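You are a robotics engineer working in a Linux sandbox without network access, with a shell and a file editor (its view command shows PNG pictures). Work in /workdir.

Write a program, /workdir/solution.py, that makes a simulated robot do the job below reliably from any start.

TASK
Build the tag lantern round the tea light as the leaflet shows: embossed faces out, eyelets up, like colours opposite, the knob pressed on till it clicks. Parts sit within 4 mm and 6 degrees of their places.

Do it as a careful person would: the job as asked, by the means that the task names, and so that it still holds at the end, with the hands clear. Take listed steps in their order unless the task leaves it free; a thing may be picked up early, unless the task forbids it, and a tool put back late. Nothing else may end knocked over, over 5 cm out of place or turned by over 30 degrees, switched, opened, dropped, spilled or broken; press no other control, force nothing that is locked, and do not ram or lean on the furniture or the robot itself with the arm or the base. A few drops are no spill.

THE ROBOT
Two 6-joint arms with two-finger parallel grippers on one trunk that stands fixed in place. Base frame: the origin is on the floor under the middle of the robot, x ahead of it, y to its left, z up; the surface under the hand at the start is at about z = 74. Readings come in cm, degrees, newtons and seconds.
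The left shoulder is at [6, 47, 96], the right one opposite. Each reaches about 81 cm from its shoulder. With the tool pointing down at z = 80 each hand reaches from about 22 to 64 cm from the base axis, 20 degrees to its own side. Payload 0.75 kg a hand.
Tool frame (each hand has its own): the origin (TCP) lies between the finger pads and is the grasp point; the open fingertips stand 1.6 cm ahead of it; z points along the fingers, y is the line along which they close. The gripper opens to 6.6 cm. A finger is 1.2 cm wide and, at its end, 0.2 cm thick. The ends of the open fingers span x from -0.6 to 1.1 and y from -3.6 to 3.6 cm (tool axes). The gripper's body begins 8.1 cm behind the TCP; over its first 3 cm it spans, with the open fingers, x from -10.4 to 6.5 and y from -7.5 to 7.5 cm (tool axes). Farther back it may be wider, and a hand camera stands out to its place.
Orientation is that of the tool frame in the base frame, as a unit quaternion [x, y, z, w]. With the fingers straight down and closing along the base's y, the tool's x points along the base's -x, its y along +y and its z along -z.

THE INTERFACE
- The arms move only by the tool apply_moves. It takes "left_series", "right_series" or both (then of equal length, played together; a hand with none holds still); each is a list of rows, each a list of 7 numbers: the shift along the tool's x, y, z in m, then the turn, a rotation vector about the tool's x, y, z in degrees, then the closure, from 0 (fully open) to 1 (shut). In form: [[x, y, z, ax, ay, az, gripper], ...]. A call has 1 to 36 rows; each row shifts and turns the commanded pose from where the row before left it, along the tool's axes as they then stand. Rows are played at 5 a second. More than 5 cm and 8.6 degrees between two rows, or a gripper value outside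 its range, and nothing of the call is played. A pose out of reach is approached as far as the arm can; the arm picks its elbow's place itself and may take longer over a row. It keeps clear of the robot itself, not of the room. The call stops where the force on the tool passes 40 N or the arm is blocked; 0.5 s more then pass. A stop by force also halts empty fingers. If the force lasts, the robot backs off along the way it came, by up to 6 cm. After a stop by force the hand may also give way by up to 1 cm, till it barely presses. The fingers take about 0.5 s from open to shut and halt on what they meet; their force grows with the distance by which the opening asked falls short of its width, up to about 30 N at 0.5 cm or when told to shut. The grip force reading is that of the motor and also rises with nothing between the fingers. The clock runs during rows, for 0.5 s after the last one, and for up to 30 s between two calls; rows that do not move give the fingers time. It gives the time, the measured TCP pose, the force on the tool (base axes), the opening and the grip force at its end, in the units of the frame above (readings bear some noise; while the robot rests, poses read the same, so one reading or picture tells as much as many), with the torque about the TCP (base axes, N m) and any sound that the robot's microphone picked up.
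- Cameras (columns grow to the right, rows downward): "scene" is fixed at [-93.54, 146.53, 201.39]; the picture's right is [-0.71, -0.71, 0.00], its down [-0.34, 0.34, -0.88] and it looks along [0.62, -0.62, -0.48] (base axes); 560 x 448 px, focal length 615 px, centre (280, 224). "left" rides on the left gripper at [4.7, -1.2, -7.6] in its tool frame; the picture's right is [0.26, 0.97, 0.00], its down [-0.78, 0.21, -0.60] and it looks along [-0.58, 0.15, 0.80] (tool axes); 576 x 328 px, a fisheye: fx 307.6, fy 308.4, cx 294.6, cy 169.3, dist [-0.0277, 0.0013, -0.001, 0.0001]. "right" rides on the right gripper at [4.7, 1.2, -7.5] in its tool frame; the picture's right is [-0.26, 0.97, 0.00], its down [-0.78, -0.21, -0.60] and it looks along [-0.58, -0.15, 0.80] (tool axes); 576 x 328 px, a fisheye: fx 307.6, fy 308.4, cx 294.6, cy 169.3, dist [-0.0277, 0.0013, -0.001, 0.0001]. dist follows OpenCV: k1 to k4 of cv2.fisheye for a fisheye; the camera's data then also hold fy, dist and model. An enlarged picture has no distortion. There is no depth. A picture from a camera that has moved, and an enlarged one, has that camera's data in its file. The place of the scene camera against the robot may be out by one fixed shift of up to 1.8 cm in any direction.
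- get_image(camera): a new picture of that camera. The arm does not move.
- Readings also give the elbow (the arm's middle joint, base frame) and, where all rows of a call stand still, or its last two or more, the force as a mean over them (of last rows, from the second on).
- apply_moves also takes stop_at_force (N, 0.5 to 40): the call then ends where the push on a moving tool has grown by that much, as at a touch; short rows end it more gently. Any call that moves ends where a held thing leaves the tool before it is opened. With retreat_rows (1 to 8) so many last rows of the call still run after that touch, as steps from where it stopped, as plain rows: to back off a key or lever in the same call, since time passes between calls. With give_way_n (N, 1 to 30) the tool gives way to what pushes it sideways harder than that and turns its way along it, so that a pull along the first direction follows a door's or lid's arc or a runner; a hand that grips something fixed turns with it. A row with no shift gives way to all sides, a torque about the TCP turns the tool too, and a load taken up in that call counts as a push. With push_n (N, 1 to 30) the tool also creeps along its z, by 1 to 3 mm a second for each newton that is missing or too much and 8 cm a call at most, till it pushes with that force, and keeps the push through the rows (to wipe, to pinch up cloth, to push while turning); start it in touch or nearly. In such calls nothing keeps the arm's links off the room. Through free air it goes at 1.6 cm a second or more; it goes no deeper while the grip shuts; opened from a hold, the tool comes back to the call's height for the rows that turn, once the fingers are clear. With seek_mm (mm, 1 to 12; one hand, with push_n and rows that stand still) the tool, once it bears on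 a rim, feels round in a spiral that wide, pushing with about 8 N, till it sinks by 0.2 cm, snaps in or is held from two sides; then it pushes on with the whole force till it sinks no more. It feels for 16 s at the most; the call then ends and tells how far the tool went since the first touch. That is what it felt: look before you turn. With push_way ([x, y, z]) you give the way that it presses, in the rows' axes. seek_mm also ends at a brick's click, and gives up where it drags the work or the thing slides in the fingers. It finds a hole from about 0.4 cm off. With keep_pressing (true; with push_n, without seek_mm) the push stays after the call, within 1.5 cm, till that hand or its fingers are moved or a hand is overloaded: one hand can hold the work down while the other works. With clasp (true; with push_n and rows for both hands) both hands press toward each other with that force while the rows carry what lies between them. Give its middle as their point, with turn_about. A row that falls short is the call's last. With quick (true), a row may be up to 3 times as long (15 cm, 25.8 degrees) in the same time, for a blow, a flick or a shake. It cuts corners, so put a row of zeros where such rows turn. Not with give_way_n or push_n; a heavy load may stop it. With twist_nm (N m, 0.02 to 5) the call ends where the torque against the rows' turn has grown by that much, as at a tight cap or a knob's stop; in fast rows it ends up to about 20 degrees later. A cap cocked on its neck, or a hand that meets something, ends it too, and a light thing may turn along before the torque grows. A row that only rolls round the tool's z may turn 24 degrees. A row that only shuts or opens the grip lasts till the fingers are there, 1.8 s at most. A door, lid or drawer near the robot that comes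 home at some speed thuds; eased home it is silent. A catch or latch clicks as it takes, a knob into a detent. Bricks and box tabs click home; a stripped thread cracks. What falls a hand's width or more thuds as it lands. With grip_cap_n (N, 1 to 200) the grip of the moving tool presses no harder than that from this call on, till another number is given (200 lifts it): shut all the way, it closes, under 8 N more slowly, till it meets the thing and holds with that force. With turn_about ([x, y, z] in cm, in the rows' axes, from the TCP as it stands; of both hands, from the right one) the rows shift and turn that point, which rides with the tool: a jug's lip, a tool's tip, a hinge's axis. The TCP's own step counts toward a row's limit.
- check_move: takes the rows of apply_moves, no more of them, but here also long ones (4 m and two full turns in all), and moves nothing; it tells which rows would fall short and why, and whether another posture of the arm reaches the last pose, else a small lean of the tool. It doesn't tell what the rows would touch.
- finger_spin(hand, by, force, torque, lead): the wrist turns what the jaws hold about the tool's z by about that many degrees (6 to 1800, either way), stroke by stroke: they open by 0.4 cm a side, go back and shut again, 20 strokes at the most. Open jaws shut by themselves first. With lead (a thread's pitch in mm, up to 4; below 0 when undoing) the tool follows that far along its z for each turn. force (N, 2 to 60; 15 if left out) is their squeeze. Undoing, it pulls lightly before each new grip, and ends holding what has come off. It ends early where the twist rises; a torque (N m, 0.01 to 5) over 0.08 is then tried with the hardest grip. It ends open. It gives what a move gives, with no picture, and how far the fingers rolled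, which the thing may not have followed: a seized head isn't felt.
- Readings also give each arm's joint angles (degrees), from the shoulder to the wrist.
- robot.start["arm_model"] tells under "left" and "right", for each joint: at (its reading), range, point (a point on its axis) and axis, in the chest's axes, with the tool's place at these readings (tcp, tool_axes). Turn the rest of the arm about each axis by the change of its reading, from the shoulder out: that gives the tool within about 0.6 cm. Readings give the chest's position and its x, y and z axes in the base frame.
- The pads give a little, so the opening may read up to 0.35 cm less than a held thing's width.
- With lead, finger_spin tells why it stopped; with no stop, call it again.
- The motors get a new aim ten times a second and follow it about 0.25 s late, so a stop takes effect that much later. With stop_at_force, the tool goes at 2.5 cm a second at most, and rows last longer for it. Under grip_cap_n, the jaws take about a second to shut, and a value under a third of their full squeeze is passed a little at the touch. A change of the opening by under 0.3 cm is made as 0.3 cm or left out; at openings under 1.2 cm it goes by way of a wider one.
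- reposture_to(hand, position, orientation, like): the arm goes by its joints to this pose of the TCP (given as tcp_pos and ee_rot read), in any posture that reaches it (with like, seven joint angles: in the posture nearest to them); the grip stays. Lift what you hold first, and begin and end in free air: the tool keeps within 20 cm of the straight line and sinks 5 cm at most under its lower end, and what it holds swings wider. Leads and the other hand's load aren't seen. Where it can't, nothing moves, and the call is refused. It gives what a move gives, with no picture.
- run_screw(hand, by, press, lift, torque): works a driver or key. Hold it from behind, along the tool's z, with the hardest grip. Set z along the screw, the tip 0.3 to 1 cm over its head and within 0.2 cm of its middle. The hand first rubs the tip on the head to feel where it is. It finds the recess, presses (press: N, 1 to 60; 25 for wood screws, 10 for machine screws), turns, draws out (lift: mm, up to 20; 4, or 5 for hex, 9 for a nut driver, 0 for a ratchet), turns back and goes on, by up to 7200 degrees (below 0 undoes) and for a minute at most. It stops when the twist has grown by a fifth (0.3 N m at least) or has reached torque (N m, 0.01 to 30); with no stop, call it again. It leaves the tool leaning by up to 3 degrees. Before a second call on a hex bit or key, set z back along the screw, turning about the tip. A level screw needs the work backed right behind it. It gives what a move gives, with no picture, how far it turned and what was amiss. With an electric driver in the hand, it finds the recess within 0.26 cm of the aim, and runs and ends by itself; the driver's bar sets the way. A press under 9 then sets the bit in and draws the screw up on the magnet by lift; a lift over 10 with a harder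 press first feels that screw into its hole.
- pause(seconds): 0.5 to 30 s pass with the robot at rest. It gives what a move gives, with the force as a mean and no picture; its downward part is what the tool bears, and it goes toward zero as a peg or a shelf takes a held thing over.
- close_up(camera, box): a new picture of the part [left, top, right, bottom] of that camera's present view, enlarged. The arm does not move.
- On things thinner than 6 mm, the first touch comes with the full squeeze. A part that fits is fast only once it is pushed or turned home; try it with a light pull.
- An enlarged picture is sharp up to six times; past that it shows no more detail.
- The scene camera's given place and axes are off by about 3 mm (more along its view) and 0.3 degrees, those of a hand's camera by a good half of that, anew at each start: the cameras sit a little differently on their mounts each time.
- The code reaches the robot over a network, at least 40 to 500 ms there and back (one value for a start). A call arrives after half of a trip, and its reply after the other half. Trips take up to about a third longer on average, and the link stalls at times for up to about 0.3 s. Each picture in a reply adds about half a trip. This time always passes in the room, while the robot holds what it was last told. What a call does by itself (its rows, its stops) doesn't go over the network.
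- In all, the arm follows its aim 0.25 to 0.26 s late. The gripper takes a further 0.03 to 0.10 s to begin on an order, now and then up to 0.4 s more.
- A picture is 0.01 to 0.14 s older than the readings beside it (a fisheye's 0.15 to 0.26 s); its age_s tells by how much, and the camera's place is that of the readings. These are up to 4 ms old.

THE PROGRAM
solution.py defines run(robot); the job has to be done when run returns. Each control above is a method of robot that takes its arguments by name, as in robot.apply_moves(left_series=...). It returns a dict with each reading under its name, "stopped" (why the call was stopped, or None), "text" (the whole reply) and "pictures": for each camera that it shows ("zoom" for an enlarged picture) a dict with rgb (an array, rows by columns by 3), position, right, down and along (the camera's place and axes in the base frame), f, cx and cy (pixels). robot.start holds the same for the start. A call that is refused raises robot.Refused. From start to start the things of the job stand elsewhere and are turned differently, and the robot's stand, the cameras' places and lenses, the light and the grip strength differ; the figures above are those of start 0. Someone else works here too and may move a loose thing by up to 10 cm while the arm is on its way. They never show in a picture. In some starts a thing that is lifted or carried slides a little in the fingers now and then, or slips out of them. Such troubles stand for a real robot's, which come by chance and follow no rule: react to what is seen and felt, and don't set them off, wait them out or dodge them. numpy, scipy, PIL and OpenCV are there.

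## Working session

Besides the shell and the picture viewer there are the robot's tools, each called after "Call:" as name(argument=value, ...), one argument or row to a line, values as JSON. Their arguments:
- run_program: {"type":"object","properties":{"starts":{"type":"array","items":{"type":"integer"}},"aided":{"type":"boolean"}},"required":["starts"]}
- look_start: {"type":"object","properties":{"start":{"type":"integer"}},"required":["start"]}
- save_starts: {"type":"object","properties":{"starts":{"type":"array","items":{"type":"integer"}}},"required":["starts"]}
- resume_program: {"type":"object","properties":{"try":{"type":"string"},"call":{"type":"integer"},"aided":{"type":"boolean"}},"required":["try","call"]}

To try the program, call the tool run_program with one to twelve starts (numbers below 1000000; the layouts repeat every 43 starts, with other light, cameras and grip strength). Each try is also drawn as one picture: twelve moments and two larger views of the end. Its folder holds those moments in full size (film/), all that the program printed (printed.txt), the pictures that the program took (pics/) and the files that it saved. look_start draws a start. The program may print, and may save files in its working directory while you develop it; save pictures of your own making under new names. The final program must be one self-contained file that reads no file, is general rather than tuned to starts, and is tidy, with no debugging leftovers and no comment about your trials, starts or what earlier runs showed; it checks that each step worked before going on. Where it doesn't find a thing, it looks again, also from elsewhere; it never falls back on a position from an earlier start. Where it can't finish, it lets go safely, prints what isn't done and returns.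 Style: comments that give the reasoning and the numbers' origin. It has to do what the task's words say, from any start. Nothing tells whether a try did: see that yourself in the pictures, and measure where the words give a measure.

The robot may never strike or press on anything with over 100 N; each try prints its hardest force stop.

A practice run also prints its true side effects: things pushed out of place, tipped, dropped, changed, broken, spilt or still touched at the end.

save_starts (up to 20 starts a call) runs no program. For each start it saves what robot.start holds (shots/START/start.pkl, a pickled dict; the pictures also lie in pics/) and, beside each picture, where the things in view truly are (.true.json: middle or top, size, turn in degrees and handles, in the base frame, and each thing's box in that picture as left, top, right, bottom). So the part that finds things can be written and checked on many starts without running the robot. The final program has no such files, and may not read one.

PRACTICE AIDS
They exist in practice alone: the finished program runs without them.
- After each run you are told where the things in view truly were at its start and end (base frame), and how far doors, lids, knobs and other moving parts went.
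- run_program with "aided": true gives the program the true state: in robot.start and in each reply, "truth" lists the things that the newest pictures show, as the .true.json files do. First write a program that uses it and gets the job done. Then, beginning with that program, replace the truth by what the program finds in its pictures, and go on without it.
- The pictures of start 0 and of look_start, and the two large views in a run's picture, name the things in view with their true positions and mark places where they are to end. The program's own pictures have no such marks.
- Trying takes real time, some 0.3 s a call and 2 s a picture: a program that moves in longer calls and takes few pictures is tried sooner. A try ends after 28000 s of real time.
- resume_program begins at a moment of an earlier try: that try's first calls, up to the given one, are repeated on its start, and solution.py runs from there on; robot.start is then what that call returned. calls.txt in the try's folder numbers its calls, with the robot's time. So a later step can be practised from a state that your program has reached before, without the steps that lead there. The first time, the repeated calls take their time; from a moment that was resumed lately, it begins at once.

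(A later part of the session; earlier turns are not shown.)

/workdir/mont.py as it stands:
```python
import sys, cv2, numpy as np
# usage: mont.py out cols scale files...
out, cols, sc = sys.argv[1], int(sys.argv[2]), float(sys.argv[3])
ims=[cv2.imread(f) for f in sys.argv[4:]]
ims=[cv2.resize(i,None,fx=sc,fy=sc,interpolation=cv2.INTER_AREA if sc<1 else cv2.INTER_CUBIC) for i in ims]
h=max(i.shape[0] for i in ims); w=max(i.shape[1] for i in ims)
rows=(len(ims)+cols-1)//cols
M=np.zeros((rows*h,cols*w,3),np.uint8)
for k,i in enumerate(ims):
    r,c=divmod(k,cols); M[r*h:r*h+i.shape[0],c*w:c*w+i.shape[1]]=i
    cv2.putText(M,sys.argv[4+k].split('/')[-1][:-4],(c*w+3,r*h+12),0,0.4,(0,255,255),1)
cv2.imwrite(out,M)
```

View /tmp/a.png

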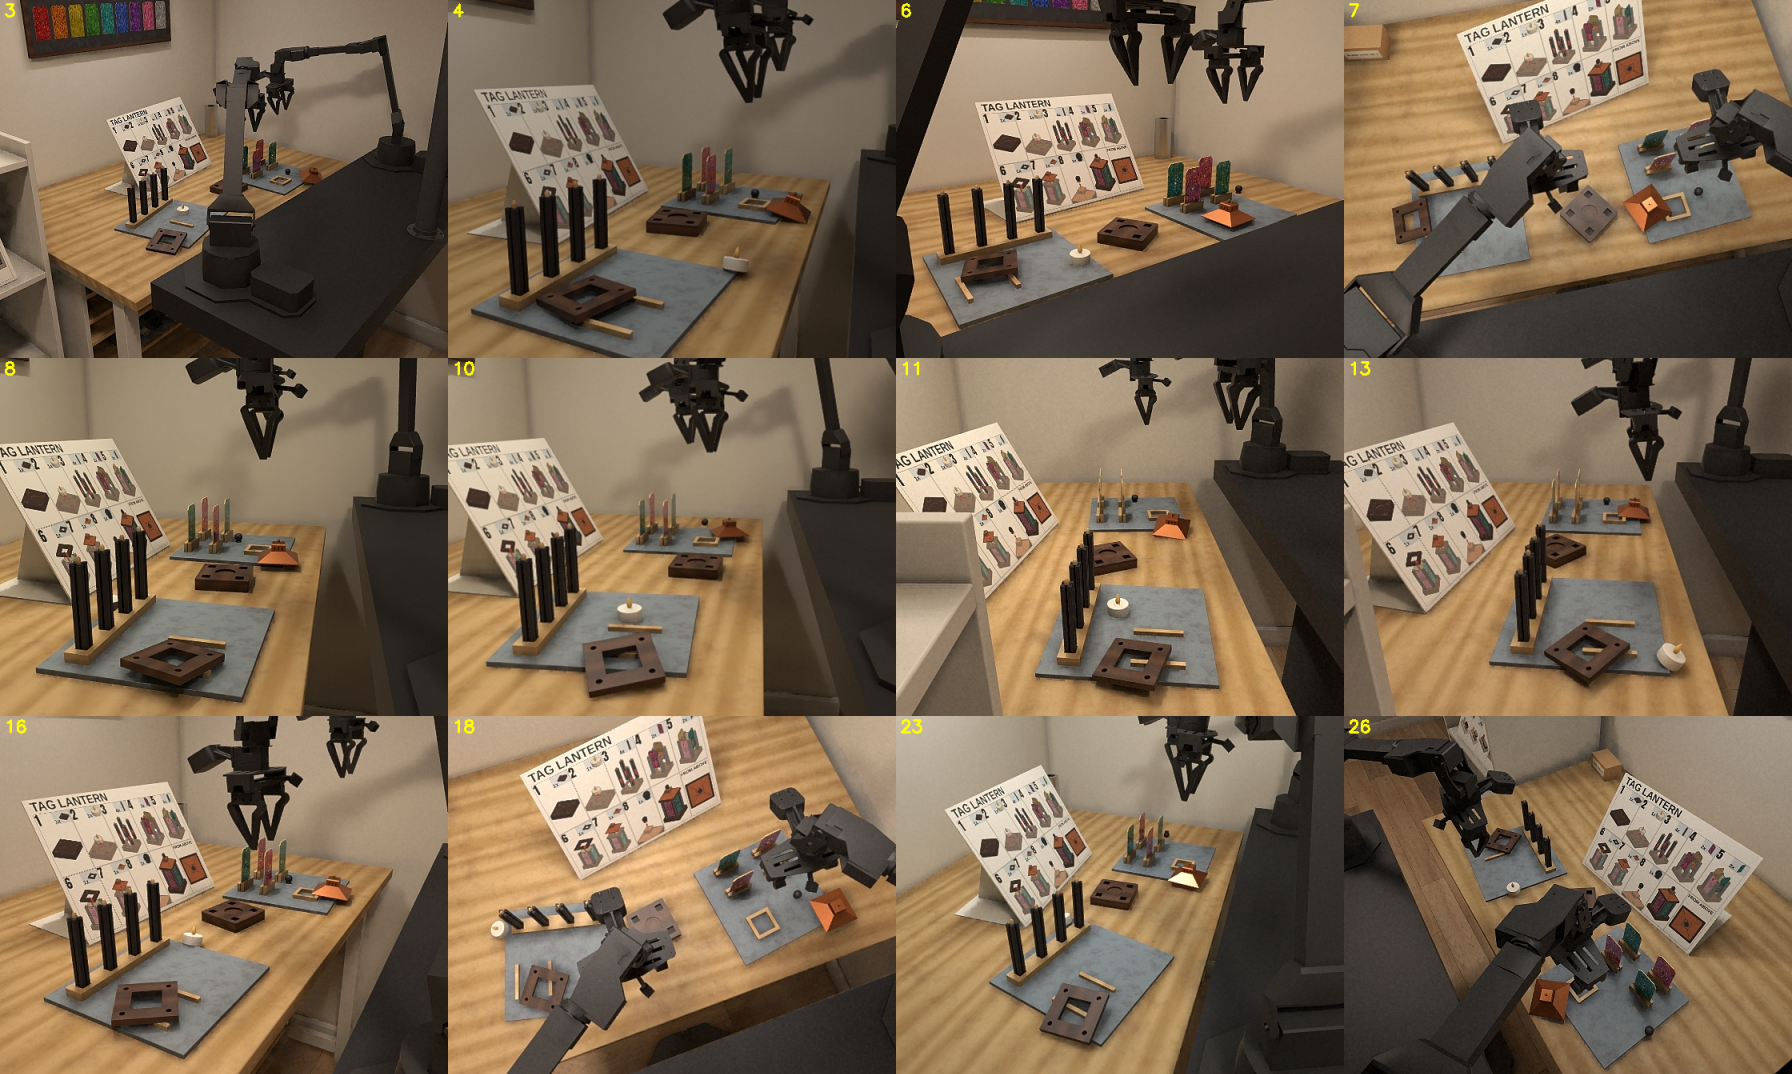

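```bash
cd /workdir; cat > solution.py <<'EOF'
import numpy as np, cv2, pickle
def save(n,p):
    cv2.imwrite(n+'.png', p['rgb'][:,:,::-1]); pickle.dump(p,open(n+'.pkl','wb'))
def proj(p,X):
    d=np.array(X)-p['position']; z=d@p['along']; return p['cx']+p['f']*(d@p['right'])/z, p['cy']+p['f']*(d@p['down'])/z
def run(robot):
    p=robot.start['pictures']['scene']
    if p['position'][0]<-20:
        B={'l%d%d'%(i,j):[95+i*70,120+j*62,95+i*70+95,120+j*62+76] for i in range(3) for j in range(2)}
    else:
        B={}
        for k,t in enumerate(robot.start['truth']):
            if 'board' in t['name'] or 'leaflet' in t['name']: continue
            c=np.array(t['centre'],float)
            pts=[c] if 'post' not in t['name'] else [c+[0,0,4.5],c-[0,0,4.5]]
            for j,c in enumerate(pts):
                u,v=proj(p,c)
                B['%s%d_%d'%(t['name'].split()[-1],k,j)]=[max(0,u-46),v-37,max(0,u-46)+92,v+37]
    for k,b in B.items():
        r=robot.close_up(camera='scene',box=[int(x) for x in b])
        save(k,r['pictures']['zoom'])
EOF
```

```text
(no output)
```

Call:
run_program(
  starts=[6,10],
  aided=true,
)

```text
start 6: the program ran to its end; ended at 2 s after 6 calls; force stops 0; side effects: none; picture: runs/006_start6/film.png
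truly, at the start (base frame, cm): lantern foot middle [44.2, -3.4, 75.1], turned -58.0 degrees; battery tea light middle [39.1, 11.1, 76.6], turned 27.0 degrees; grooved post middle [53.5, 30.5, 81.5], turned -90.0 degrees; grooved post middle [53.5, 24.5, 81.5], turned -90.0 degrees; grooved post middle [53.5, 18.5, 81.5], turned -90.0 degrees; grooved post middle [53.5, 12.5, 81.5], turned -90.0 degrees; pink pierced tag middle [47.4, -24.8, 80.2], turned -87.0 degrees; teal pierced tag middle [47.9, -35.8, 80.2], turned -87.0 degrees; pink pierced tag middle [53.9, -35.5, 80.2], turned -87.0 degrees; teal pierced tag middle [53.4, -24.5, 80.2], turned -87.0 degrees; lantern top frame middle [44.8, 25.7, 76.0], turned -20.0 degrees; copper roof middle [37.2, -26.3, 77.6], turned -87.0 degrees; roof knob middle [51.8, -47.2, 75.1], turned -139.0 degrees; lantern tag board middle [43.7, -30.5, 75.5], turned -87.0 degrees; lantern post board middle [45.0, 21.5, 75.1], turned -90.0 degrees
truly, at the end (base frame, cm): lantern foot middle [44.2, -3.4, 75.1], turned -58.0 degrees; battery tea light middle [39.1, 11.1, 76.6], turned 27.0 degrees; grooved post middle [53.5, 30.5, 81.5], turned -90.0 degrees; grooved post middle [53.5, 24.5, 81.5], turned -90.0 degrees; grooved post middle [53.5, 18.5, 81.5], turned -90.0 degrees; grooved post middle [53.5, 12.5, 81.5], turned -90.0 degrees; pink pierced tag middle [47.4, -24.8, 80.2], turned -87.0 degrees; teal pierced tag middle [47.9, -35.8, 80.2], turned -87.0 degrees; pink pierced tag middle [53.9, -35.5, 80.2], turned -87.0 degrees; teal pierced tag middle [53.4, -24.5, 80.2], turned -87.0 degrees; lantern top frame middle [44.8, 25.7, 76.0], turned -20.0 degrees; copper roof middle [37.2, -26.3, 77.6], turned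 -87.0 degrees; roof knob middle [51.8, -47.2, 75.1], turned -139.0 degrees; lantern tag board middle [43.7, -30.5, 75.5], turned -87.0 degrees; lantern post board middle [45.0, 21.5, 75.1], turned -90.0 degrees

start 10: the program ran to its end; ended at 2 s after 17 calls; force stops 0; side effects: none; picture: runs/006_start10/film.png
truly, at the start (base frame, cm): lantern foot middle [38.7, -4.3, 75.1], turned 88.0 degrees; battery tea light middle [45.5, 23.1, 76.6], turned 59.0 degrees; grooved post middle [56.0, 34.8, 81.5], turned -86.0 degrees; grooved post middle [56.4, 28.8, 81.5], turned -86.0 degrees; grooved post middle [56.8, 22.8, 81.5], turned -86.0 degrees; grooved post middle [57.2, 16.9, 81.5], turned -86.0 degrees; pink pierced tag middle [49.0, -23.0, 80.2], turned -90.0 degrees; teal pierced tag middle [49.0, -34.0, 80.2], turned -90.0 degrees; pink pierced tag middle [55.0, -34.0, 80.2], turned -90.0 degrees; teal pierced tag middle [55.0, -23.0, 80.2], turned -90.0 degrees; lantern top frame middle [42.4, 37.7, 75.6], turned -155.0 degrees; copper roof middle [33.8, -32.2, 77.5], turned -159.0 degrees; roof knob middle [42.0, -48.1, 75.0], turned -8.0 degrees; lantern tag board middle [45.0, -28.5, 75.5], turned -90.0 degrees; lantern post board middle [48.1, 25.3, 75.1], turned -86.0 degrees; lantern leaflet middle [76.7, -5.0, 87.3], turned -92.0 degrees
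truly, at the end (base frame, cm): lantern foot middle [38.7, -4.3, 75.1], turned 88.0 degrees; battery tea light middle [45.5, 23.1, 76.6], turned 59.0 degrees; grooved post middle [56.0, 34.8, 81.5], turned -86.0 degrees; grooved post middle [56.4, 28.8, 81.5], turned -86.0 degrees; grooved post middle [56.8, 22.8, 81.5], turned -86.0 degrees; grooved post middle [57.2, 16.9, 81.5], turned -86.0 degrees; pink pierced tag middle [49.0, -23.0, 80.2], turned -90.0 degrees; teal pierced tag middle [49.0, -34.0, 80.2], turned -90.0 degrees; pink pierced tag middle [55.0, -34.0, 80.2], turned -90.0 degrees; teal pierced tag middle [55.0, -23.0, 80.2], turned -90.0 degrees; lantern top frame middle [42.4, 37.7, 75.6], turned -155.0 degrees; copper roof middle [33.8, -32.2, 77.5], turned -159.0 degrees; roof knob middle [42.0, -48.1, 75.0], turned -8.0 degrees; lantern tag board middle [45.0, -28.5, 75.5], turned -90.0 degrees; lantern post board middle [48.1, 25.3, 75.1], turned -86.0 degrees; lantern leaflet middle [76.7, -5.0, 87.3], turned -92.0 degrees
```

```bash
cd /workdir/runs/006_start6; python3 ../../mont.py /tmp/a.png 3 1 l00.png l10.png l20.png l01.png l11.png l21.png; cd ../006_start10; ls *.png; python3 ../../mont.py /tmp/b.png 3 1 post2_0.png post2_1.png foot*.png frame*.png roof*.png knob*.png
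```

```text
film.png
foot0_0.png
frame10_0.png
knob12_0.png
light1_0.png
post2_0.png
post2_1.png
post3_0.png
post3_1.png
post4_0.png
post4_1.png
post5_0.png
post5_1.png
roof11_0.png
tag6_0.png
tag7_0.png
tag8_0.png
tag9_0.png
```

View /tmp/a.png

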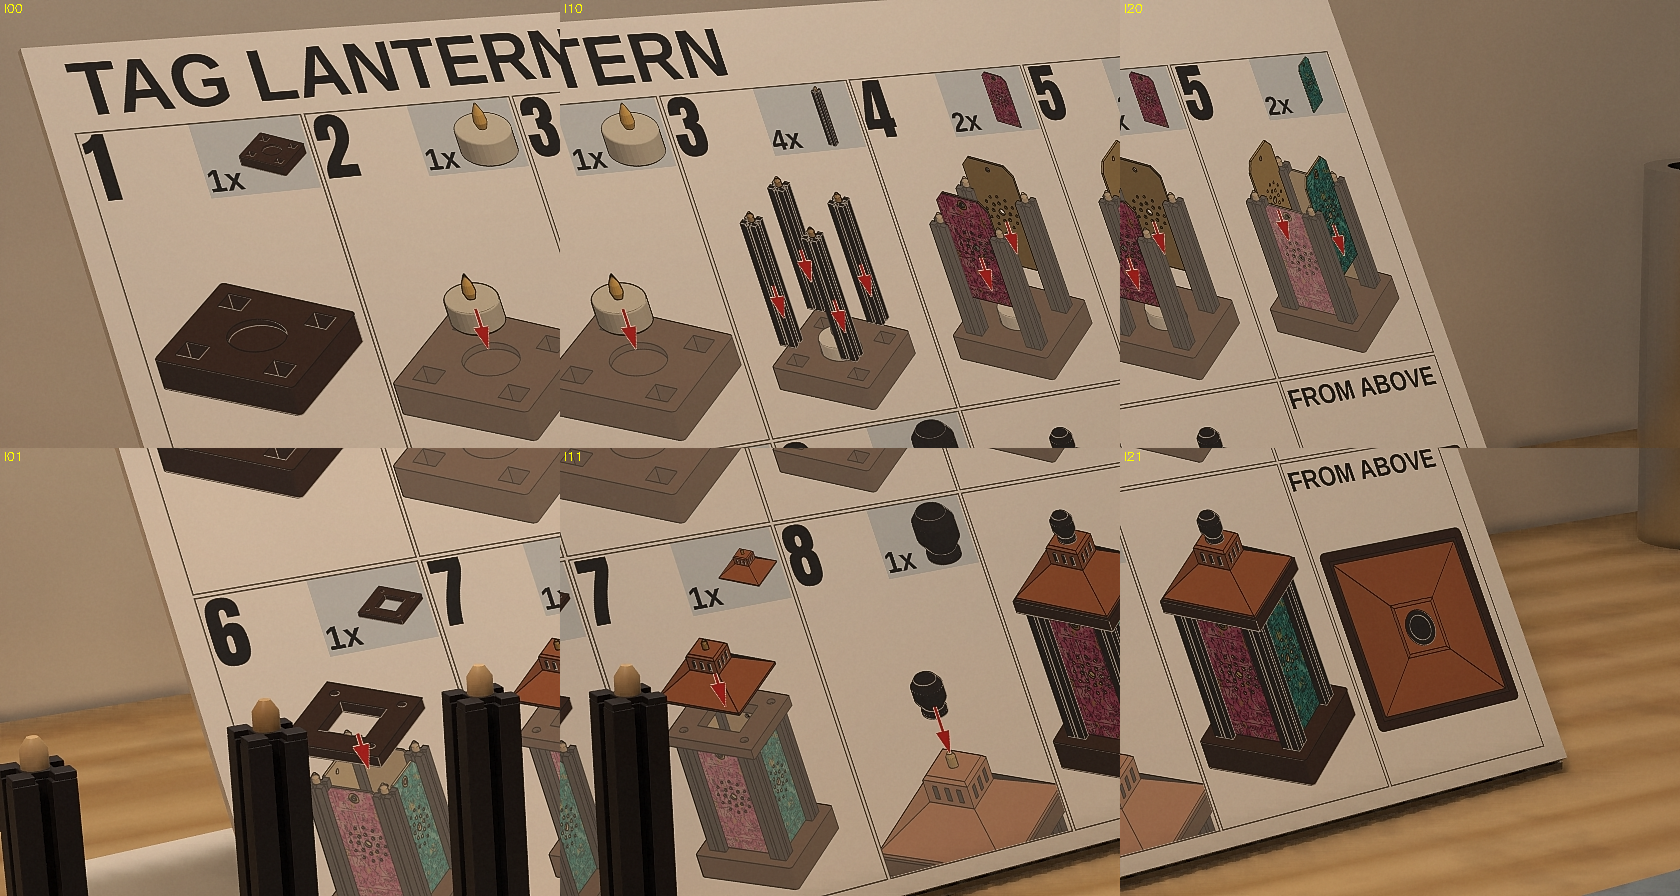

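View /tmp/b.png

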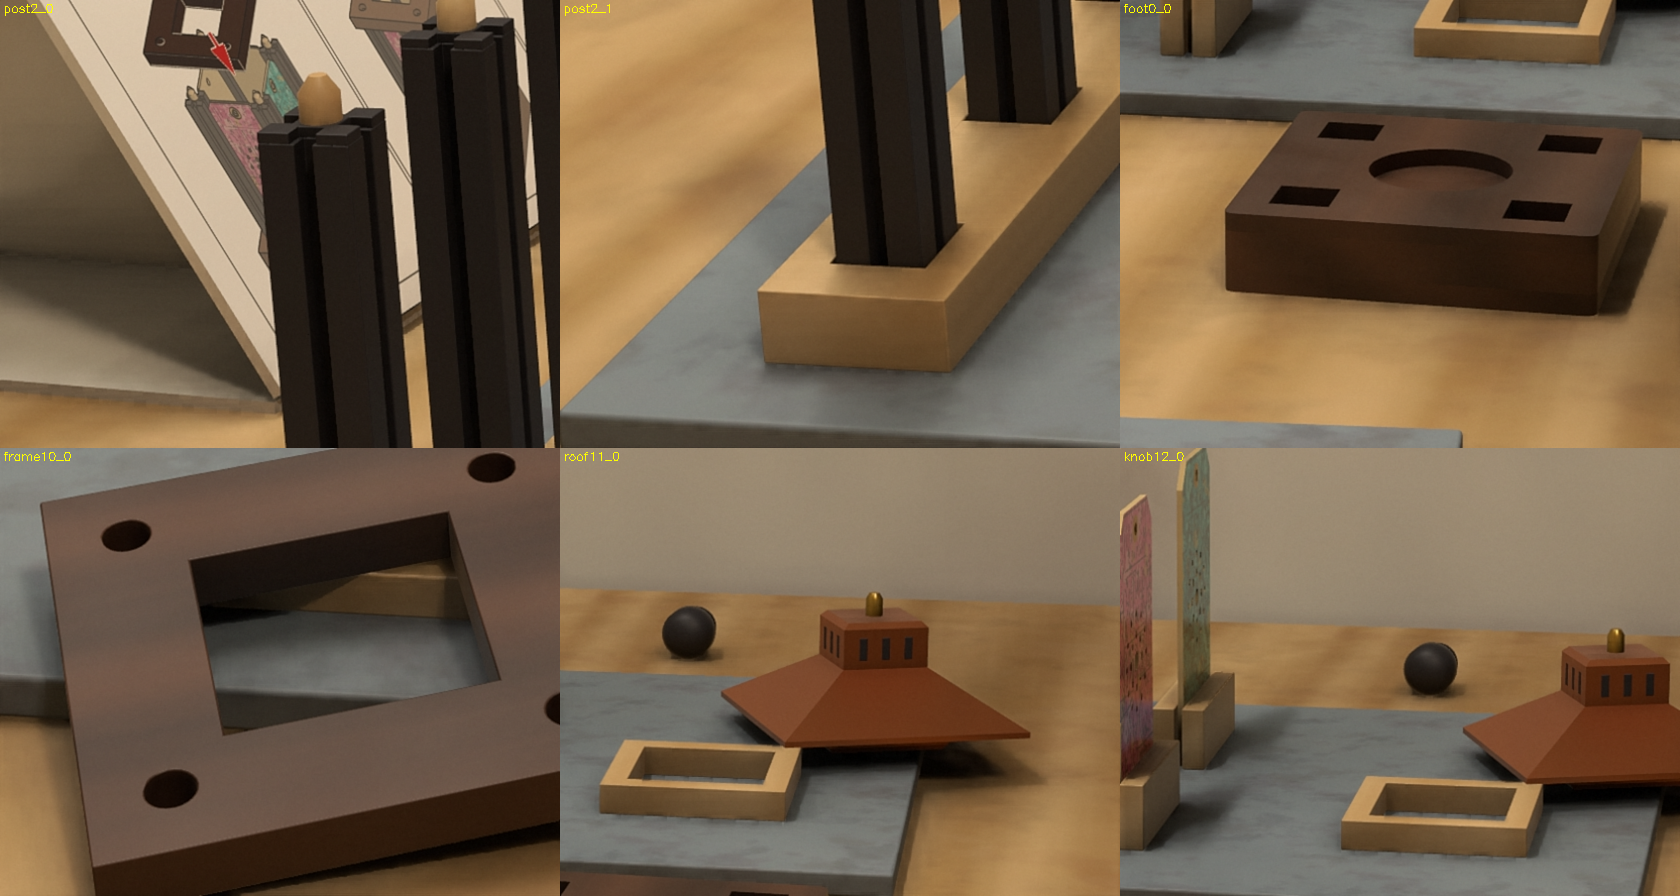

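```bash
mkdir -p /workdir/dev; cd /workdir; cat > dev/meas.py <<'EOF'
import numpy as np, pickle, json
def ray(p,u,v):
    d=np.array(p['along'])+(u-p['cx'])/p['f']*np.array(p['right'])+(v-p['cy'])/p['f']*np.array(p['down']); return d
def onz(p,u,v,z):
    d=ray(p,u,v); o=np.array(p['position']); return o+d*(z-o[2])/d[2]
def rz(a):
    a=np.radians(a); return np.array([[np.cos(a),-np.sin(a),0],[np.sin(a),np.cos(a),0],[0,0,1]])
EOF
python3 - <<'EOF'
import cv2, numpy as np, sys
sys.path.insert(0,'dev')
from meas import *
p=dict(position=[6.39,98.27,120.82],right=[-0.8994,-0.4372,0],down=[-0.1442,0.2966,-0.9441],along=[0.4128,-0.8491,-0.3298],f=3446.4,cx=224.0,cy=-5.6)
def rect(p,im,c,yaw,z,half,ppc=60):
    n=int(2*half*ppc); g=(np.arange(n)+.5)/ppc-half
    X,Y=np.meshgrid(g,-g); P=np.stack([X,Y,0*X],-1)@rz(yaw).T+[c[0],c[1],z]
    d=P-p['position']; zz=d@np.array(p['along'])
    u=p['cx']+p['f']*(d@np.array(p['right']))/zz-.5; v=p['cy']+p['f']*(d@np.array(p['down']))/zz-.5
    o=cv2.remap(im,u.astype('f4'),v.astype('f4'),cv2.INTER_CUBIC)
    o=np.clip((o/255.)**0.6*255,0,255).astype('u1')
    for k in range(-int(half),int(half)+1):
        q=int((k+half)*ppc); o[q,::4]=(0,255,0); o[::4,q]=(0,255,0)
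    return o
a=rect(p,cv2.imread('runs/005_start1/foot.png'),(50.5,1),-37,76.2,7)
p2=dict(p,cx=672.0,cy=-425.6)
b=rect(p2,cv2.imread('runs/005_start1/frame.png'),(48.7,34.2),45,76.6,7)
cv2.imwrite('/tmp/a.png',np.hstack([a,b]))
EOF
```

```text
Traceback (most recent call last):
  File "<stdin>", line 15, in <module>
  File "<stdin>", line 13, in rect
IndexError: index 840 is out of bounds for axis 0 with size 840
```

View /tmp/a.png

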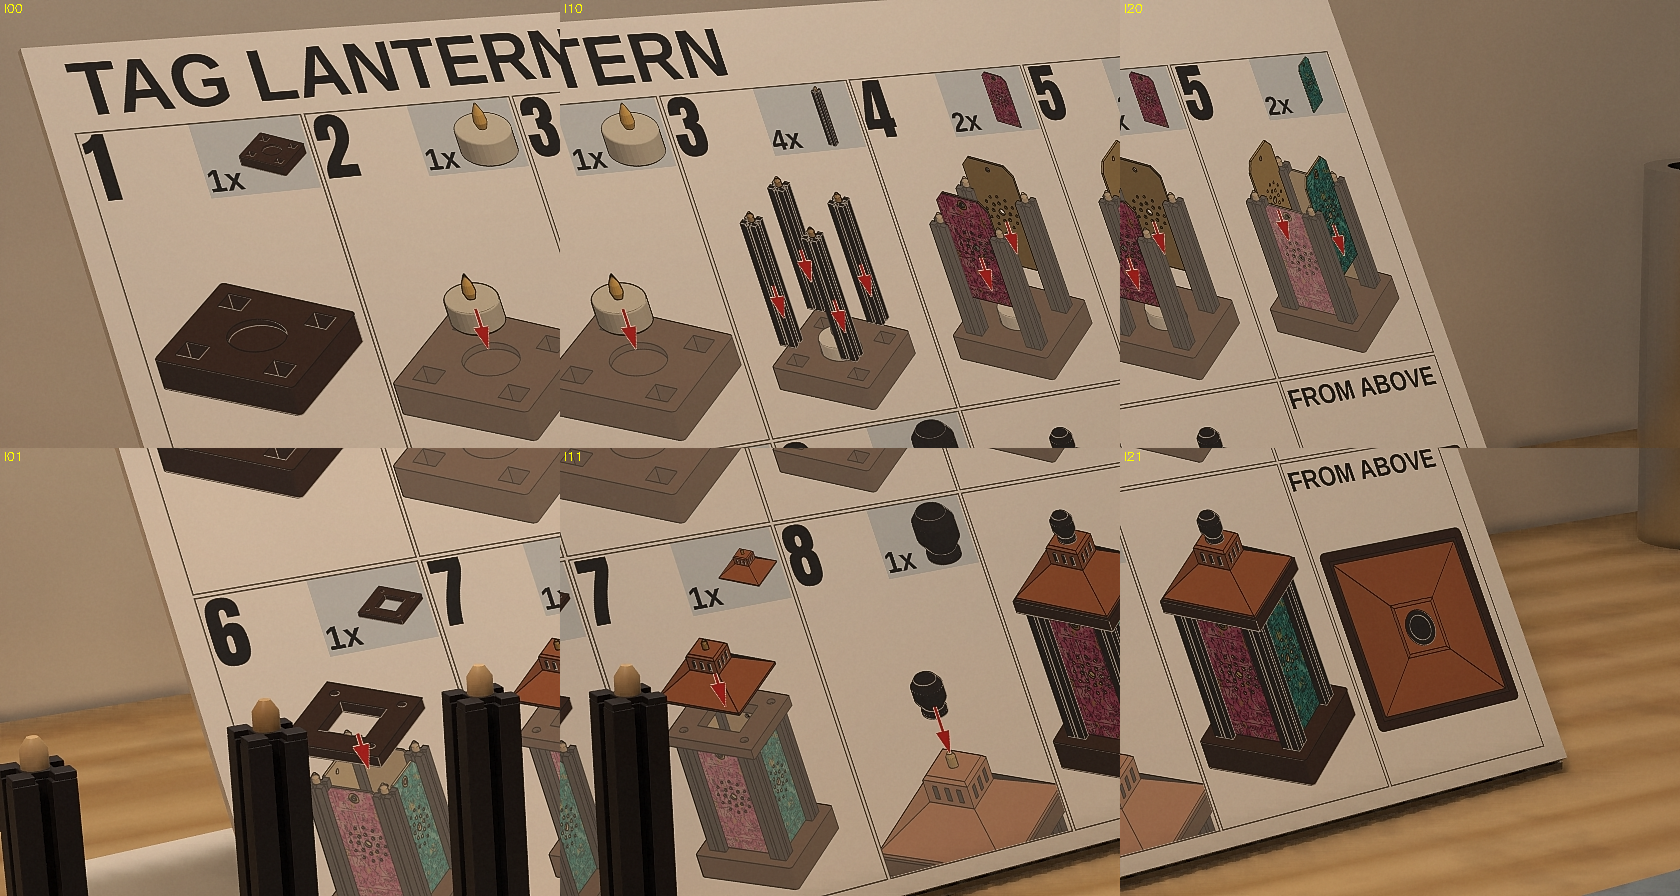

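```bash
cd /workdir; cat > dev/lib0.py <<'EOF'
import numpy as np, cv2, pickle
from scipy.spatial.transform import Rotation as Rot
np.set_printoptions(precision=2,suppress=True,linewidth=160)
def save(n,p):
    cv2.imwrite(n+'.png', p['rgb'][:,:,::-1]); pickle.dump(p,open(n+'.pkl','wb'))
def mk(R,p):
    T=np.eye(4); T[:3,:3]=R; T[:3,3]=p; return T
def rv(v): return Rot.from_rotvec(np.radians(v)).as_matrix()
def torv(R): return np.degrees(Rot.from_matrix(R).as_rotvec())
DOWN=np.diag([-1.,1,-1])
def tool(p,heading=0,lean=0,roll=0):
    return mk(rv([0,0,heading])@rv([0,-lean,0])@DOWN@rv([0,0,roll]),p)
class A:
    def __init__(s,robot):
        s.r=robot; s.last=robot.start; s.g={'left':0,'right':0}
    def pose(s,h): return mk(Rot.from_quat(s.last[h+'_ee_rot']).as_matrix(),s.last[h+'_tcp_pos'])
    def rows(s,h,T0,T1,step=3.,ast=7.,n=None):
        D=np.linalg.inv(T0)@T1; w=torv(D[:3,:3]); d=D[:3,3]
        n=n or max(1,int(np.ceil(max(np.linalg.norm(d)/step,np.linalg.norm(w)/ast))))
        out=[]; R=np.eye(3)
        for i in range(n):
            out.append(list(R.T@d/n/100)+list(w/n)+[s.g[h]]); R=R@rv(w/n)
        return out
    def play(s,h,rows,**k):
        for i in range(0,len(rows),36):
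            s.last=s.r.apply_moves(**{h+'_series':[[float(x) for x in r] for r in rows[i:i+36]]},**k)
            if s.last['stopped']: print('STOP',s.last['stopped']); break
        return s.last
    def go(s,h,T,it=2,**k):
        for i in range(it):
            s.play(h,s.rows(h,s.pose(h),T),**k)
        s.show(h,T)
    def show(s,h,T=None,tag=''):
        P=s.pose(h); L=s.last
        e='' if T is None else 'err %s %s'%(P[:3,3]-T[:3,3],torv(P[:3,:3]@T[:3,:3].T))
        print(tag,L['time_s'],h,P[:3,3],e,'F',L[h+'_contact_force'],'q',L[h+'_joint angles'],'op',L[h+'_opening'])
    def shot(s,h,name,box=None):
        r=s.r.get_image(camera=h) if box is None else s.r.close_up(camera=h,box=box)
        p=dict(r['pictures'][h if box is None else 'zoom']); p['tcp']=s.pose(h) if h!='scene' else None; p['state']={k:v for k,v in s.last.items() if k!='pictures'}; p['truth']=r.get('truth'); save(name,p); return p
EOF
cat > dev/e1.py <<'EOF'
def run(robot):
    a=A(robot)
    T=tool([42,20,100],-30,10)
    a.play('left',a.rows('left',a.pose('left'),T)); print(a.last['text']); print(a.last.keys(), a.last.get('pictures',{}).keys()); a.show('left',T)
    a.go('left',T,it=1); a.go('left',T,it=1)
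    P0=a.pose('left')
    for ax in range(3):
        for sg in [1]*5+[-1]*10+[1]*5:
            r=[0]*7; r[ax]=sg*0.001
            a.play('left',[r]); D=np.linalg.inv(P0)@a.pose('left'); print(ax,sg,D[:3,3],torv(D[:3,:3]),a.last['left_contact_force'],a.last['time_s'])
    for ax in range(3,6):
        for sg in [1]*3+[-1]*6+[1]*3:
            r=[0]*7; r[ax]=sg*0.5
            a.play('left',[r]); D=np.linalg.inv(P0)@a.pose('left'); print(ax,sg,D[:3,3],torv(D[:3,:3]))
    r=robot.check_move(left_series=[[0,0,0.1,0,0,0,0],[-.3,0,0,0,0,0,0]]); print(r)
EOF
cat dev/lib0.py dev/e1.py > solution.py
```

```text
(no output)
```

Call:
run_program(
  starts=[10],
)

```text
start 10: the program ran to its end; ended at 78 s after 100 calls; force stops 0; side effects: none; picture: runs/007_start10/film.png
truly, at the start (base frame, cm): lantern foot middle [38.7, -4.3, 75.1], turned 88.0 degrees; battery tea light middle [45.5, 23.1, 76.6], turned 59.0 degrees; grooved post middle [56.0, 34.8, 81.5], turned -86.0 degrees; grooved post middle [56.4, 28.8, 81.5], turned -86.0 degrees; grooved post middle [56.8, 22.8, 81.5], turned -86.0 degrees; grooved post middle [57.2, 16.9, 81.5], turned -86.0 degrees; pink pierced tag middle [49.0, -23.0, 80.2], turned -90.0 degrees; teal pierced tag middle [49.0, -34.0, 80.2], turned -90.0 degrees; pink pierced tag middle [55.0, -34.0, 80.2], turned -90.0 degrees; teal pierced tag middle [55.0, -23.0, 80.2], turned -90.0 degrees; lantern top frame middle [42.4, 37.7, 75.6], turned -155.0 degrees; copper roof middle [33.8, -32.2, 77.5], turned -159.0 degrees; roof knob middle [42.0, -48.1, 75.0], turned -8.0 degrees; lantern tag board middle [45.0, -28.5, 75.5], turned -90.0 degrees; lantern post board middle [48.1, 25.3, 75.1], turned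 -86.0 degrees; lantern leaflet middle [76.7, -5.0, 87.3], turned -92.0 degrees
truly, at the end (base frame, cm): lantern foot middle [38.7, -4.3, 75.1], turned 88.0 degrees; battery tea light middle [45.5, 23.1, 76.6], turned 59.0 degrees; grooved post middle [56.0, 34.8, 81.5], turned -86.0 degrees; grooved post middle [56.4, 28.8, 81.5], turned -86.0 degrees; grooved post middle [56.8, 22.8, 81.5], turned -86.0 degrees; grooved post middle [57.2, 16.9, 81.5], turned -86.0 degrees; pink pierced tag middle [49.0, -23.0, 80.2], turned -90.0 degrees; teal pierced tag middle [49.0, -34.0, 80.2], turned -90.0 degrees; pink pierced tag middle [55.0, -34.0, 80.2], turned -90.0 degrees; teal pierced tag middle [55.0, -23.0, 80.2], turned -90.0 degrees; lantern top frame middle [42.4, 37.7, 75.6], turned -155.0 degrees; copper roof middle [33.8, -32.2, 77.5], turned -159.0 degrees; roof knob middle [42.0, -48.1, 75.0], turned -8.0 degrees; lantern tag board middle [45.0, -28.5, 75.5], turned -90.0 degrees; lantern post board middle [48.1, 25.3, 75.1], turned -86.0 degrees; lantern leaflet middle [76.7, -5.0, 87.3], turned -92.0 degrees
, -0.7, -1.2] 43.7
2 -1 [ 0.    0.29 -0.43] [-0.03 -0.11  0.  ] [-1.1, -0.1, -2.6] 44.5
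2 -1 [ 0.02  0.3  -0.48] [-0.11  0.03  0.01] [-1.2, 1.3, -3.0] 45.2
2 -1 [ 0.03  0.31 -0.5 ] [-0.11  0.03  0.01] [-0.9, 0.3, -2.9] 46.0
2 1 [ 0.01  0.31 -0.52] [-0.11  0.03  0.01] [-1.2, 0.3, -2.4] 46.8
2 1 [-0.02  0.31 -0.54] [-0.03 -0.11  0.  ] [-0.8, 0.8, -2.5] 47.6
2 1 [-0.04  0.31 -0.57] [-0.06 -0.22  0.01] [-1.2, -0.2, -0.6] 48.3
2 1 [-0.11  0.3  -0.58] [ 0.02 -0.36 -0.  ] [0.4, -1.0, 0.1] 49.1
2 1 [-0.22  0.27 -0.57] [ 0.07 -0.62  0.02] [2.5, -2.2, 0.4] 49.9
3 1 [-0.31  0.2  -0.52] [ 0.31 -1.04 -0.11]
3 1 [-0.29  0.14 -0.52] [ 1.   -0.86  0.42]
3 1 [-0.28  0.15 -0.51] [ 1.46 -0.87  0.27]
3 -1 [-0.3  0.4 -0.5] [ 0.83 -0.94  0.07]
3 -1 [-0.26  0.38 -0.49] [ 1.   -0.74  0.05]
3 -1 [-0.2   0.61 -0.53] [ 0.22 -0.54  0.12]
3 -1 [-0.24  0.71 -0.52] [-0.33 -0.75 -0.05]
3 -1 [-0.19  0.65 -0.52] [-1.02 -0.68 -0.02]
3 -1 [-0.19  0.65 -0.53] [-1.13 -0.65 -0.01]
3 1 [-0.19  0.65 -0.53] [-1.16 -0.76 -0.01]
3 1 [-0.14  0.51 -0.53] [-0.64 -0.55 -0.17]
3 1 [-0.12  0.36 -0.55] [-0.26 -0.53  0.05]
4 1 [ 0.04  0.25 -0.6 ] [-0.02 -0.11  0.11]
4 1 [ 0.    0.25 -0.68] [ 0.09 -0.14  0.1 ]
4 1 [-0.03  0.25 -0.82] [-0.09  0.5   0.12]
4 -1 [-0.17  0.15 -0.81] [0.19 0.2  0.21]
4 -1 [-0.34  0.24 -0.7 ] [-0.08 -0.34  0.15]
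4 -1 [-0.37  0.19 -0.4 ] [ 0.09 -0.61  0.24]
4 -1 [-0.31  0.21 -0.23] [ 0.14 -0.86  0.24]
4 -1 [-0.35  0.21 -0.26] [ 0.2  -1.13  0.27]
4 -1 [-0.33  0.34 -0.2 ] [-0.08 -1.75  0.4 ]
4 1 [-0.14  0.39 -0.22] [-0.21 -1.25  0.05]
4 1 [-0.01  0.35 -0.37] [-0.18 -0.67  0.05]
4 1 [-0.    0.34 -0.55] [-0.15 -0.55  0.01]
5 1 [-0.02  0.25 -0.59] [ 0.12 -0.62  0.49]
5 1 [-0.07  0.29 -0.56] [ 0.01 -0.7   0.87]
5 1 [-0.02  0.3  -0.6 ] [-0.01 -0.44  1.2 ]
5 -1 [-0.03  0.3  -0.6 ] [-0.01 -0.44  1.2 ]
5 -1 [-0.05  0.26 -0.61] [ 0.07 -0.58  1.2 ]
5 -1 [-0.06  0.27 -0.63] [ 0.13 -0.62  0.61]
5 -1 [-0.08  0.27 -0.64] [ 0.21 -0.53 -0.02]
5 -1 [-0.07  0.32 -0.65] [ 0.   -0.62 -0.81]
5 -1 [-0.15  0.31 -0.64] [ 0.08 -0.76 -0.81]
5 1 [-0.15  0.31 -0.64] [ 0.08 -0.76 -0.81]
5 1 [-0.15  0.31 -0.64] [ 0.11 -0.76 -0.45]
5 1 [-0.16  0.31 -0.65] [ 0.14 -0.75 -0.12]
{'stopped': None, 'text': 'left hand would fall short: row 2 (row 2: the arm is stretched; short by 15.1 cm and 0.0 degrees; no clear posture reaches the last pose from here)', 'left hand would fall short': 'row 2 (row 2: the arm is stretched; short by 15.1 cm and 0.0 degrees; no clear posture reaches the last pose from here)', 'pictures': {}}
```

```bash
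cd /workdir; head -70 runs/007_start10/printed.txt | cut -c1-200; ls runs/007_start10/pics | head; head -5 runs/007_start10/calls.txt | cut -c1-300
```

```text
time_s: 1.8
left_tcp_pos: [41.92, 19.81, 99.64]
left_ee_rot: [0.255, 0.963, -0.023, 0.081]
left_contact_force: [5.7, -4.2, 1.8]
left_ft_torque: [0.08, 0.01, 0.02]
left_opening: 6.59
left_grasp_force: 0.2
left_joint angles: [37.6, 12.0, 0.0, 87.2, -1.2, 71.2, 8.2]
left_elbow: [15.59, 39.6, 124.12]
right_tcp_pos: [44.39, -29.84, 100.51]
right_ee_rot: [-0.001, 1.0, -0.003, -0.009]
right_contact_force: [2.9, 1.0, 1.3]
right_ft_torque: [-0.03, 0.04, -0.05]
right_opening: 6.59
right_grasp_force: 0.1
right_joint angles: [24.0, 13.2, 0.0, 83.2, 0.1, 84.7, 23.9]
right_elbow: [17.59, -41.8, 123.79]
left joints allow a turn about the tool's z of: [180.0, -160.0]
chest position: [-0.01, 0.0, 96.0]
chest axes: [[1.0, 0.0, 0.0], [0.0, 1.0, 0.0], [0.0, 0.0, 1.0]]
dict_keys(['stopped', 'text', 'time_s', 'left_tcp_pos', 'left_ee_rot', 'left_contact_force', 'left_ft_torque', 'left_opening', 'left_grasp_force', 'left_joint angles', 'left_elbow', 'right_tcp_pos', '
 1.8 left [41.92 19.81 99.64] err [-0.08 -0.19 -0.36] [0.02 0.38 0.32] F [5.7, -4.2, 1.8] q [37.6, 12.0, 0.0, 87.2, -1.2, 71.2, 8.2] op 6.59
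 2.5 left [41.75 19.9  99.72] err [-0.25 -0.1  -0.28] [ 0.08  0.48 -0.01] F [2.3, -3.2, -1.7] q [37.6, 11.8, 0.0, 87.3, -1.1, 71.4, 7.8] op 6.59
 3.3 left [41.94 20.07 99.97] err [-0.06  0.07 -0.03] [-0.14  0.06 -0.15] F [2.3, -3.3, -2.0] q [37.3, 11.5, 0.0, 87.3, -1.1, 71.3, 7.4] op 6.59
0 1 [-0.05  0.08 -0.02] [ 0.05 -0.25 -0.  ] [2.9, -3.3, -1.7] 4.1
0 1 [-0.05  0.06 -0.27] [ 0.03 -0.37  0.14] [4.8, -4.8, -0.1] 4.9
0 1 [ 0.06  0.1  -0.24] [ 0.03 -0.37  0.14] [6.0, -4.4, 1.7] 5.6
0 1 [ 0.07  0.11 -0.23] [ 0.03 -0.37  0.14] [5.8, -3.6, 1.8] 6.4
0 1 [ 0.17  0.13 -0.2 ] [ 0.06 -0.25  0.11] [6.1, -4.3, 1.5] 7.2
0 -1 [ 0.18  0.13 -0.21] [ 0.06 -0.25  0.11] [3.4, -4.1, -0.9] 8.0
0 -1 [ 0.18  0.14 -0.22] [ 0.06 -0.25  0.11] [0.8, -1.3, -0.7] 8.8
0 -1 [ 0.19  0.15 -0.23] [ 0.06 -0.25  0.11] [0.4, -1.2, -2.1] 9.5
0 -1 [ 0.09  0.13 -0.36] [ 0.02 -0.36 -0.  ] [-3.3, 3.1, -2.5] 10.3
0 -1 [ 0.08  0.14 -0.4 ] [ 0.02 -0.36 -0.  ] [-2.3, 1.9, -2.9] 11.1
0 -1 [ 0.    0.16 -0.59] [ 0.07 -0.61 -0.01] [-3.9, 2.4, -2.4] 11.9
0 -1 [-0.09  0.14 -0.64] [ 0.19 -0.65  0.01] [-4.2, 3.0, -2.6] 12.6
0 -1 [-0.22  0.14 -0.75] [ 0.16 -0.76  0.02] [-5.3, 3.7, -1.7] 13.4
0 -1 [-0.28  0.14 -0.74] [ 0.16 -0.76  0.02] [-5.8, 3.4, -2.3] 14.2
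0 -1 [-0.4   0.15 -0.71] [ 0.05 -0.73  0.14] [-6.0, 3.7, -1.9] 15.0
0 1 [-0.41  0.15 -0.72] [ 0.05 -0.73  0.14] [-3.0, 2.4, -0.7] 15.7
0 1 [-0.42  0.15 -0.73] [ 0.03 -0.84  0.14] [-3.2, 1.3, -1.5] 16.5
0 1 [-0.43  0.16 -0.73] [ 0.03 -0.84  0.14] [-0.9, -1.3, 0.3] 17.3
0 1 [-0.43  0.17 -0.72] [ 0.03 -0.84  0.14] [0.8, -1.9, 1.0] 18.1
0 1 [-0.36  0.19 -0.6 ] [ 0.05 -0.73  0.14] [4.0, -2.8, 1.1] 18.9
1 1 [-0.35  0.2  -0.59] [ 0.05 -0.73  0.14] [3.3, -3.7, 2.1] 19.6
1 1 [-0.28  0.36 -0.47] [ 0.08 -0.62  0.13] [3.9, -4.1, 1.4] 20.4
1 1 [-0.28  0.39 -0.46] [ 0.08 -0.62  0.13] [4.1, -4.1, 1.4] 21.2
1 1 [-0.28  0.49 -0.47] [-0.07 -0.7   0.04] [4.4, -3.8, 1.9] 21.9
1 1 [-0.23  0.66 -0.4 ] [-0.04 -0.59  0.03] [3.2, -2.8, 0.4] 22.7
1 -1 [-0.22  0.66 -0.4 ] [-0.04 -0.59  0.03] [1.7, -0.9, -0.1] 23.5
1 -1 [-0.22  0.66 -0.4 ] [-0.04 -0.59  0.03] [2.2, -1.1, 0.0] 24.3
1 -1 [-0.22  0.66 -0.41] [-0.04 -0.59  0.03] [2.8, -1.5, -0.8] 25.1
1 -1 [-0.22  0.66 -0.41] [-0.04 -0.59  0.03] [2.2, -0.6, 0.2] 25.8
1 -1 [-0.21  0.66 -0.42] [ 0.07 -0.61 -0.01] [-0.1, -0.4, -1.6] 26.6
1 -1 [-0.23  0.58 -0.43] [ 0.06 -0.61 -0.12] [0.0, 1.0, -1.1] 27.4
1 -1 [-0.21  0.5  -0.43] [ 0.06 -0.61 -0.12] [0.3, 0.7, -1.1] 28.2
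1 -1 [-0.2   0.38 -0.44] [ 0.06 -0.61 -0.12] [-0.4, 1.8, -0.3] 28.9
1 -1 [-0.19  0.28 -0.44] [ 0.06 -0.61 -0.12] [1.3, 0.0, -0.6] 29.7
1 -1 [-0.18  0.21 -0.46] [ 0.06 -0.61 -0.12] [0.4, 0.8, -2.2] 30.5
1 1 [-0.18  0.21 -0.47] [ 0.06 -0.61 -0.12] [2.4, -0.6, -0.5] 31.3
1 1 [-0.17  0.2  -0.47] [ 0.06 -0.61 -0.12] [0.4, -0.3, -0.9] 32.0
1 1 [-0.18  0.21 -0.48] [ 0.06 -0.61 -0.12] [2.6, -2.0, -0.2] 32.8
1 1 [-0.18  0.21 -0.48] [ 0.06 -0.61 -0.12] [2.6, -2.1, 0.7] 33.6
1 1 [-0.18  0.21 -0.48] [ 0.07 -0.61 -0.01] [0.5, -0.7, -0.8] 34.4
2 1 [-0.22  0.21 -0.48] [ 0.05 -0.73  0.03] [1.5, -2.4, 1.2] 35.1
2 1 [-0.23  0.22 -0.48] [ 0.05 -0.73  0.03] [0.4, -1.9, 1.2] 35.9
2 1 [-0.27  0.2  -0.47] [ 0.02 -0.84  0.03] [1.4, -1.9, 0.7] 36.7
2 1 [-0.31  0.2  -0.46] [ 0.1  -0.98  0.02] [0.7, -1.5, 1.7] 37.5
2 1 [-0.36  0.2  -0.44] [ 0.18 -1.12  0.02] [0.4, -0.5, 2.0] 38.2
2 -1 [-0.34  0.21 -0.4 ] [ 0.18 -1.12  0.02] [2.4, -2.1, 3.0] 39.0
000_left.json
000_left.png
000_right.json
000_right.png
000_scene.json
000_scene.png
1 1.8 s apply_moves
2 2.5 s apply_moves
3 3.3 s apply_moves
4 4.1 s apply_moves
5 4.9 s apply_moves
```

```bash
cd /workdir; cat >> dev/lib0.py <<'EOF'
def campose(p): return mk(np.array([p['right'],p['down'],p['along']]).T,p['position'])
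def fish(p,Xc):
    Xc=np.atleast_2d(Xc); r=np.hypot(Xc[:,0],Xc[:,1]); th=np.arctan2(r,Xc[:,2]); k=p['dist']
    td=th*(1+k[0]*th**2+k[1]*th**4+k[2]*th**6+k[3]*th**8); s=td/np.maximum(r,1e-9)
    return np.c_[p['cx']+p['f']*s*Xc[:,0],p['cy']+p['fy']*s*Xc[:,1]]
def mount(a,h):
    s=a.r.start; return np.linalg.inv(mk(Rot.from_quat(s[h+'_ee_rot']).as_matrix(),s[h+'_tcp_pos']))@campose(s['pictures'][h])
def boxfor(a,h,c,rad):
    C=a.pose(h)@mount(a,h); x=np.linalg.inv(C)@np.r_[c,1]; p=a.r.start['pictures'][h]
    u,v=fish(p,x[:3])[0]; r=max(48,p['f']*rad/np.linalg.norm(x[:3]))
    return [int(max(0,u-r)),int(max(0,v-r)),int(min(576,u+r)),int(min(328,v+r))]
def lookpose(a,h,c,dist,heading,lean,roll=0,up=18):
    T=tool([0,0,0],heading,lean,roll); M=mount(a,h)
    d=M[:3,:3]@np.array([0,-np.sin(np.radians(up)),np.cos(np.radians(up))])
    T[:3,3]=np.array(c)-T[:3,:3]@(M[:3,3]+d*dist); return T
SH={'left':np.array([6,47,96.]),'right':np.array([6,-47,96.])}
def head(h,c): return np.degrees(np.arctan2(c[1]-SH[h][1],c[0]-SH[h][0]))
def th(robot,name): return [t for t in robot.start['truth'] if name in t['name']]
EOF
cat > dev/e2.py <<'EOF'
def run(robot):
    a=A(robot)
    c=np.array(th(robot,'foot')[0]['centre']); c[2]=76.2
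    park={'left':tool([32,40,105],-20,0),'right':tool([32,-40,105],20,0)}
    a.go('left',park['left'],1)
    k=0
    for h in ['right','left']:
        H=head(h,c)
        for dist,dh,lean,roll in [(30,0,0,0),(22,0,0,0),(22,0,0,45),(22,0,0,90),(22,0,0,-45),(22,0,0,-90),(22,0,0,0),(22,0,15,0),(22,0,30,0),(25,20,20,0),(25,-20,20,0),(25,0,10,0),(30,0,10,0),(25,0,10,0)]:
            T=lookpose(a,h,c,dist,H+dh,lean,roll)
            a.go(h,T,1)
            b=boxfor(a,h,c,9); print(b)
            a.shot(h,'f%02d'%k,b); 
            if k%7==0: a.shot(h,'w%02d'%k); a.shot('scene','s%02d'%k)
            k+=1
        a.go(h,park[h],1)
EOF
cat dev/lib0.py dev/e2.py > solution.py
```

```text
(no output)
```

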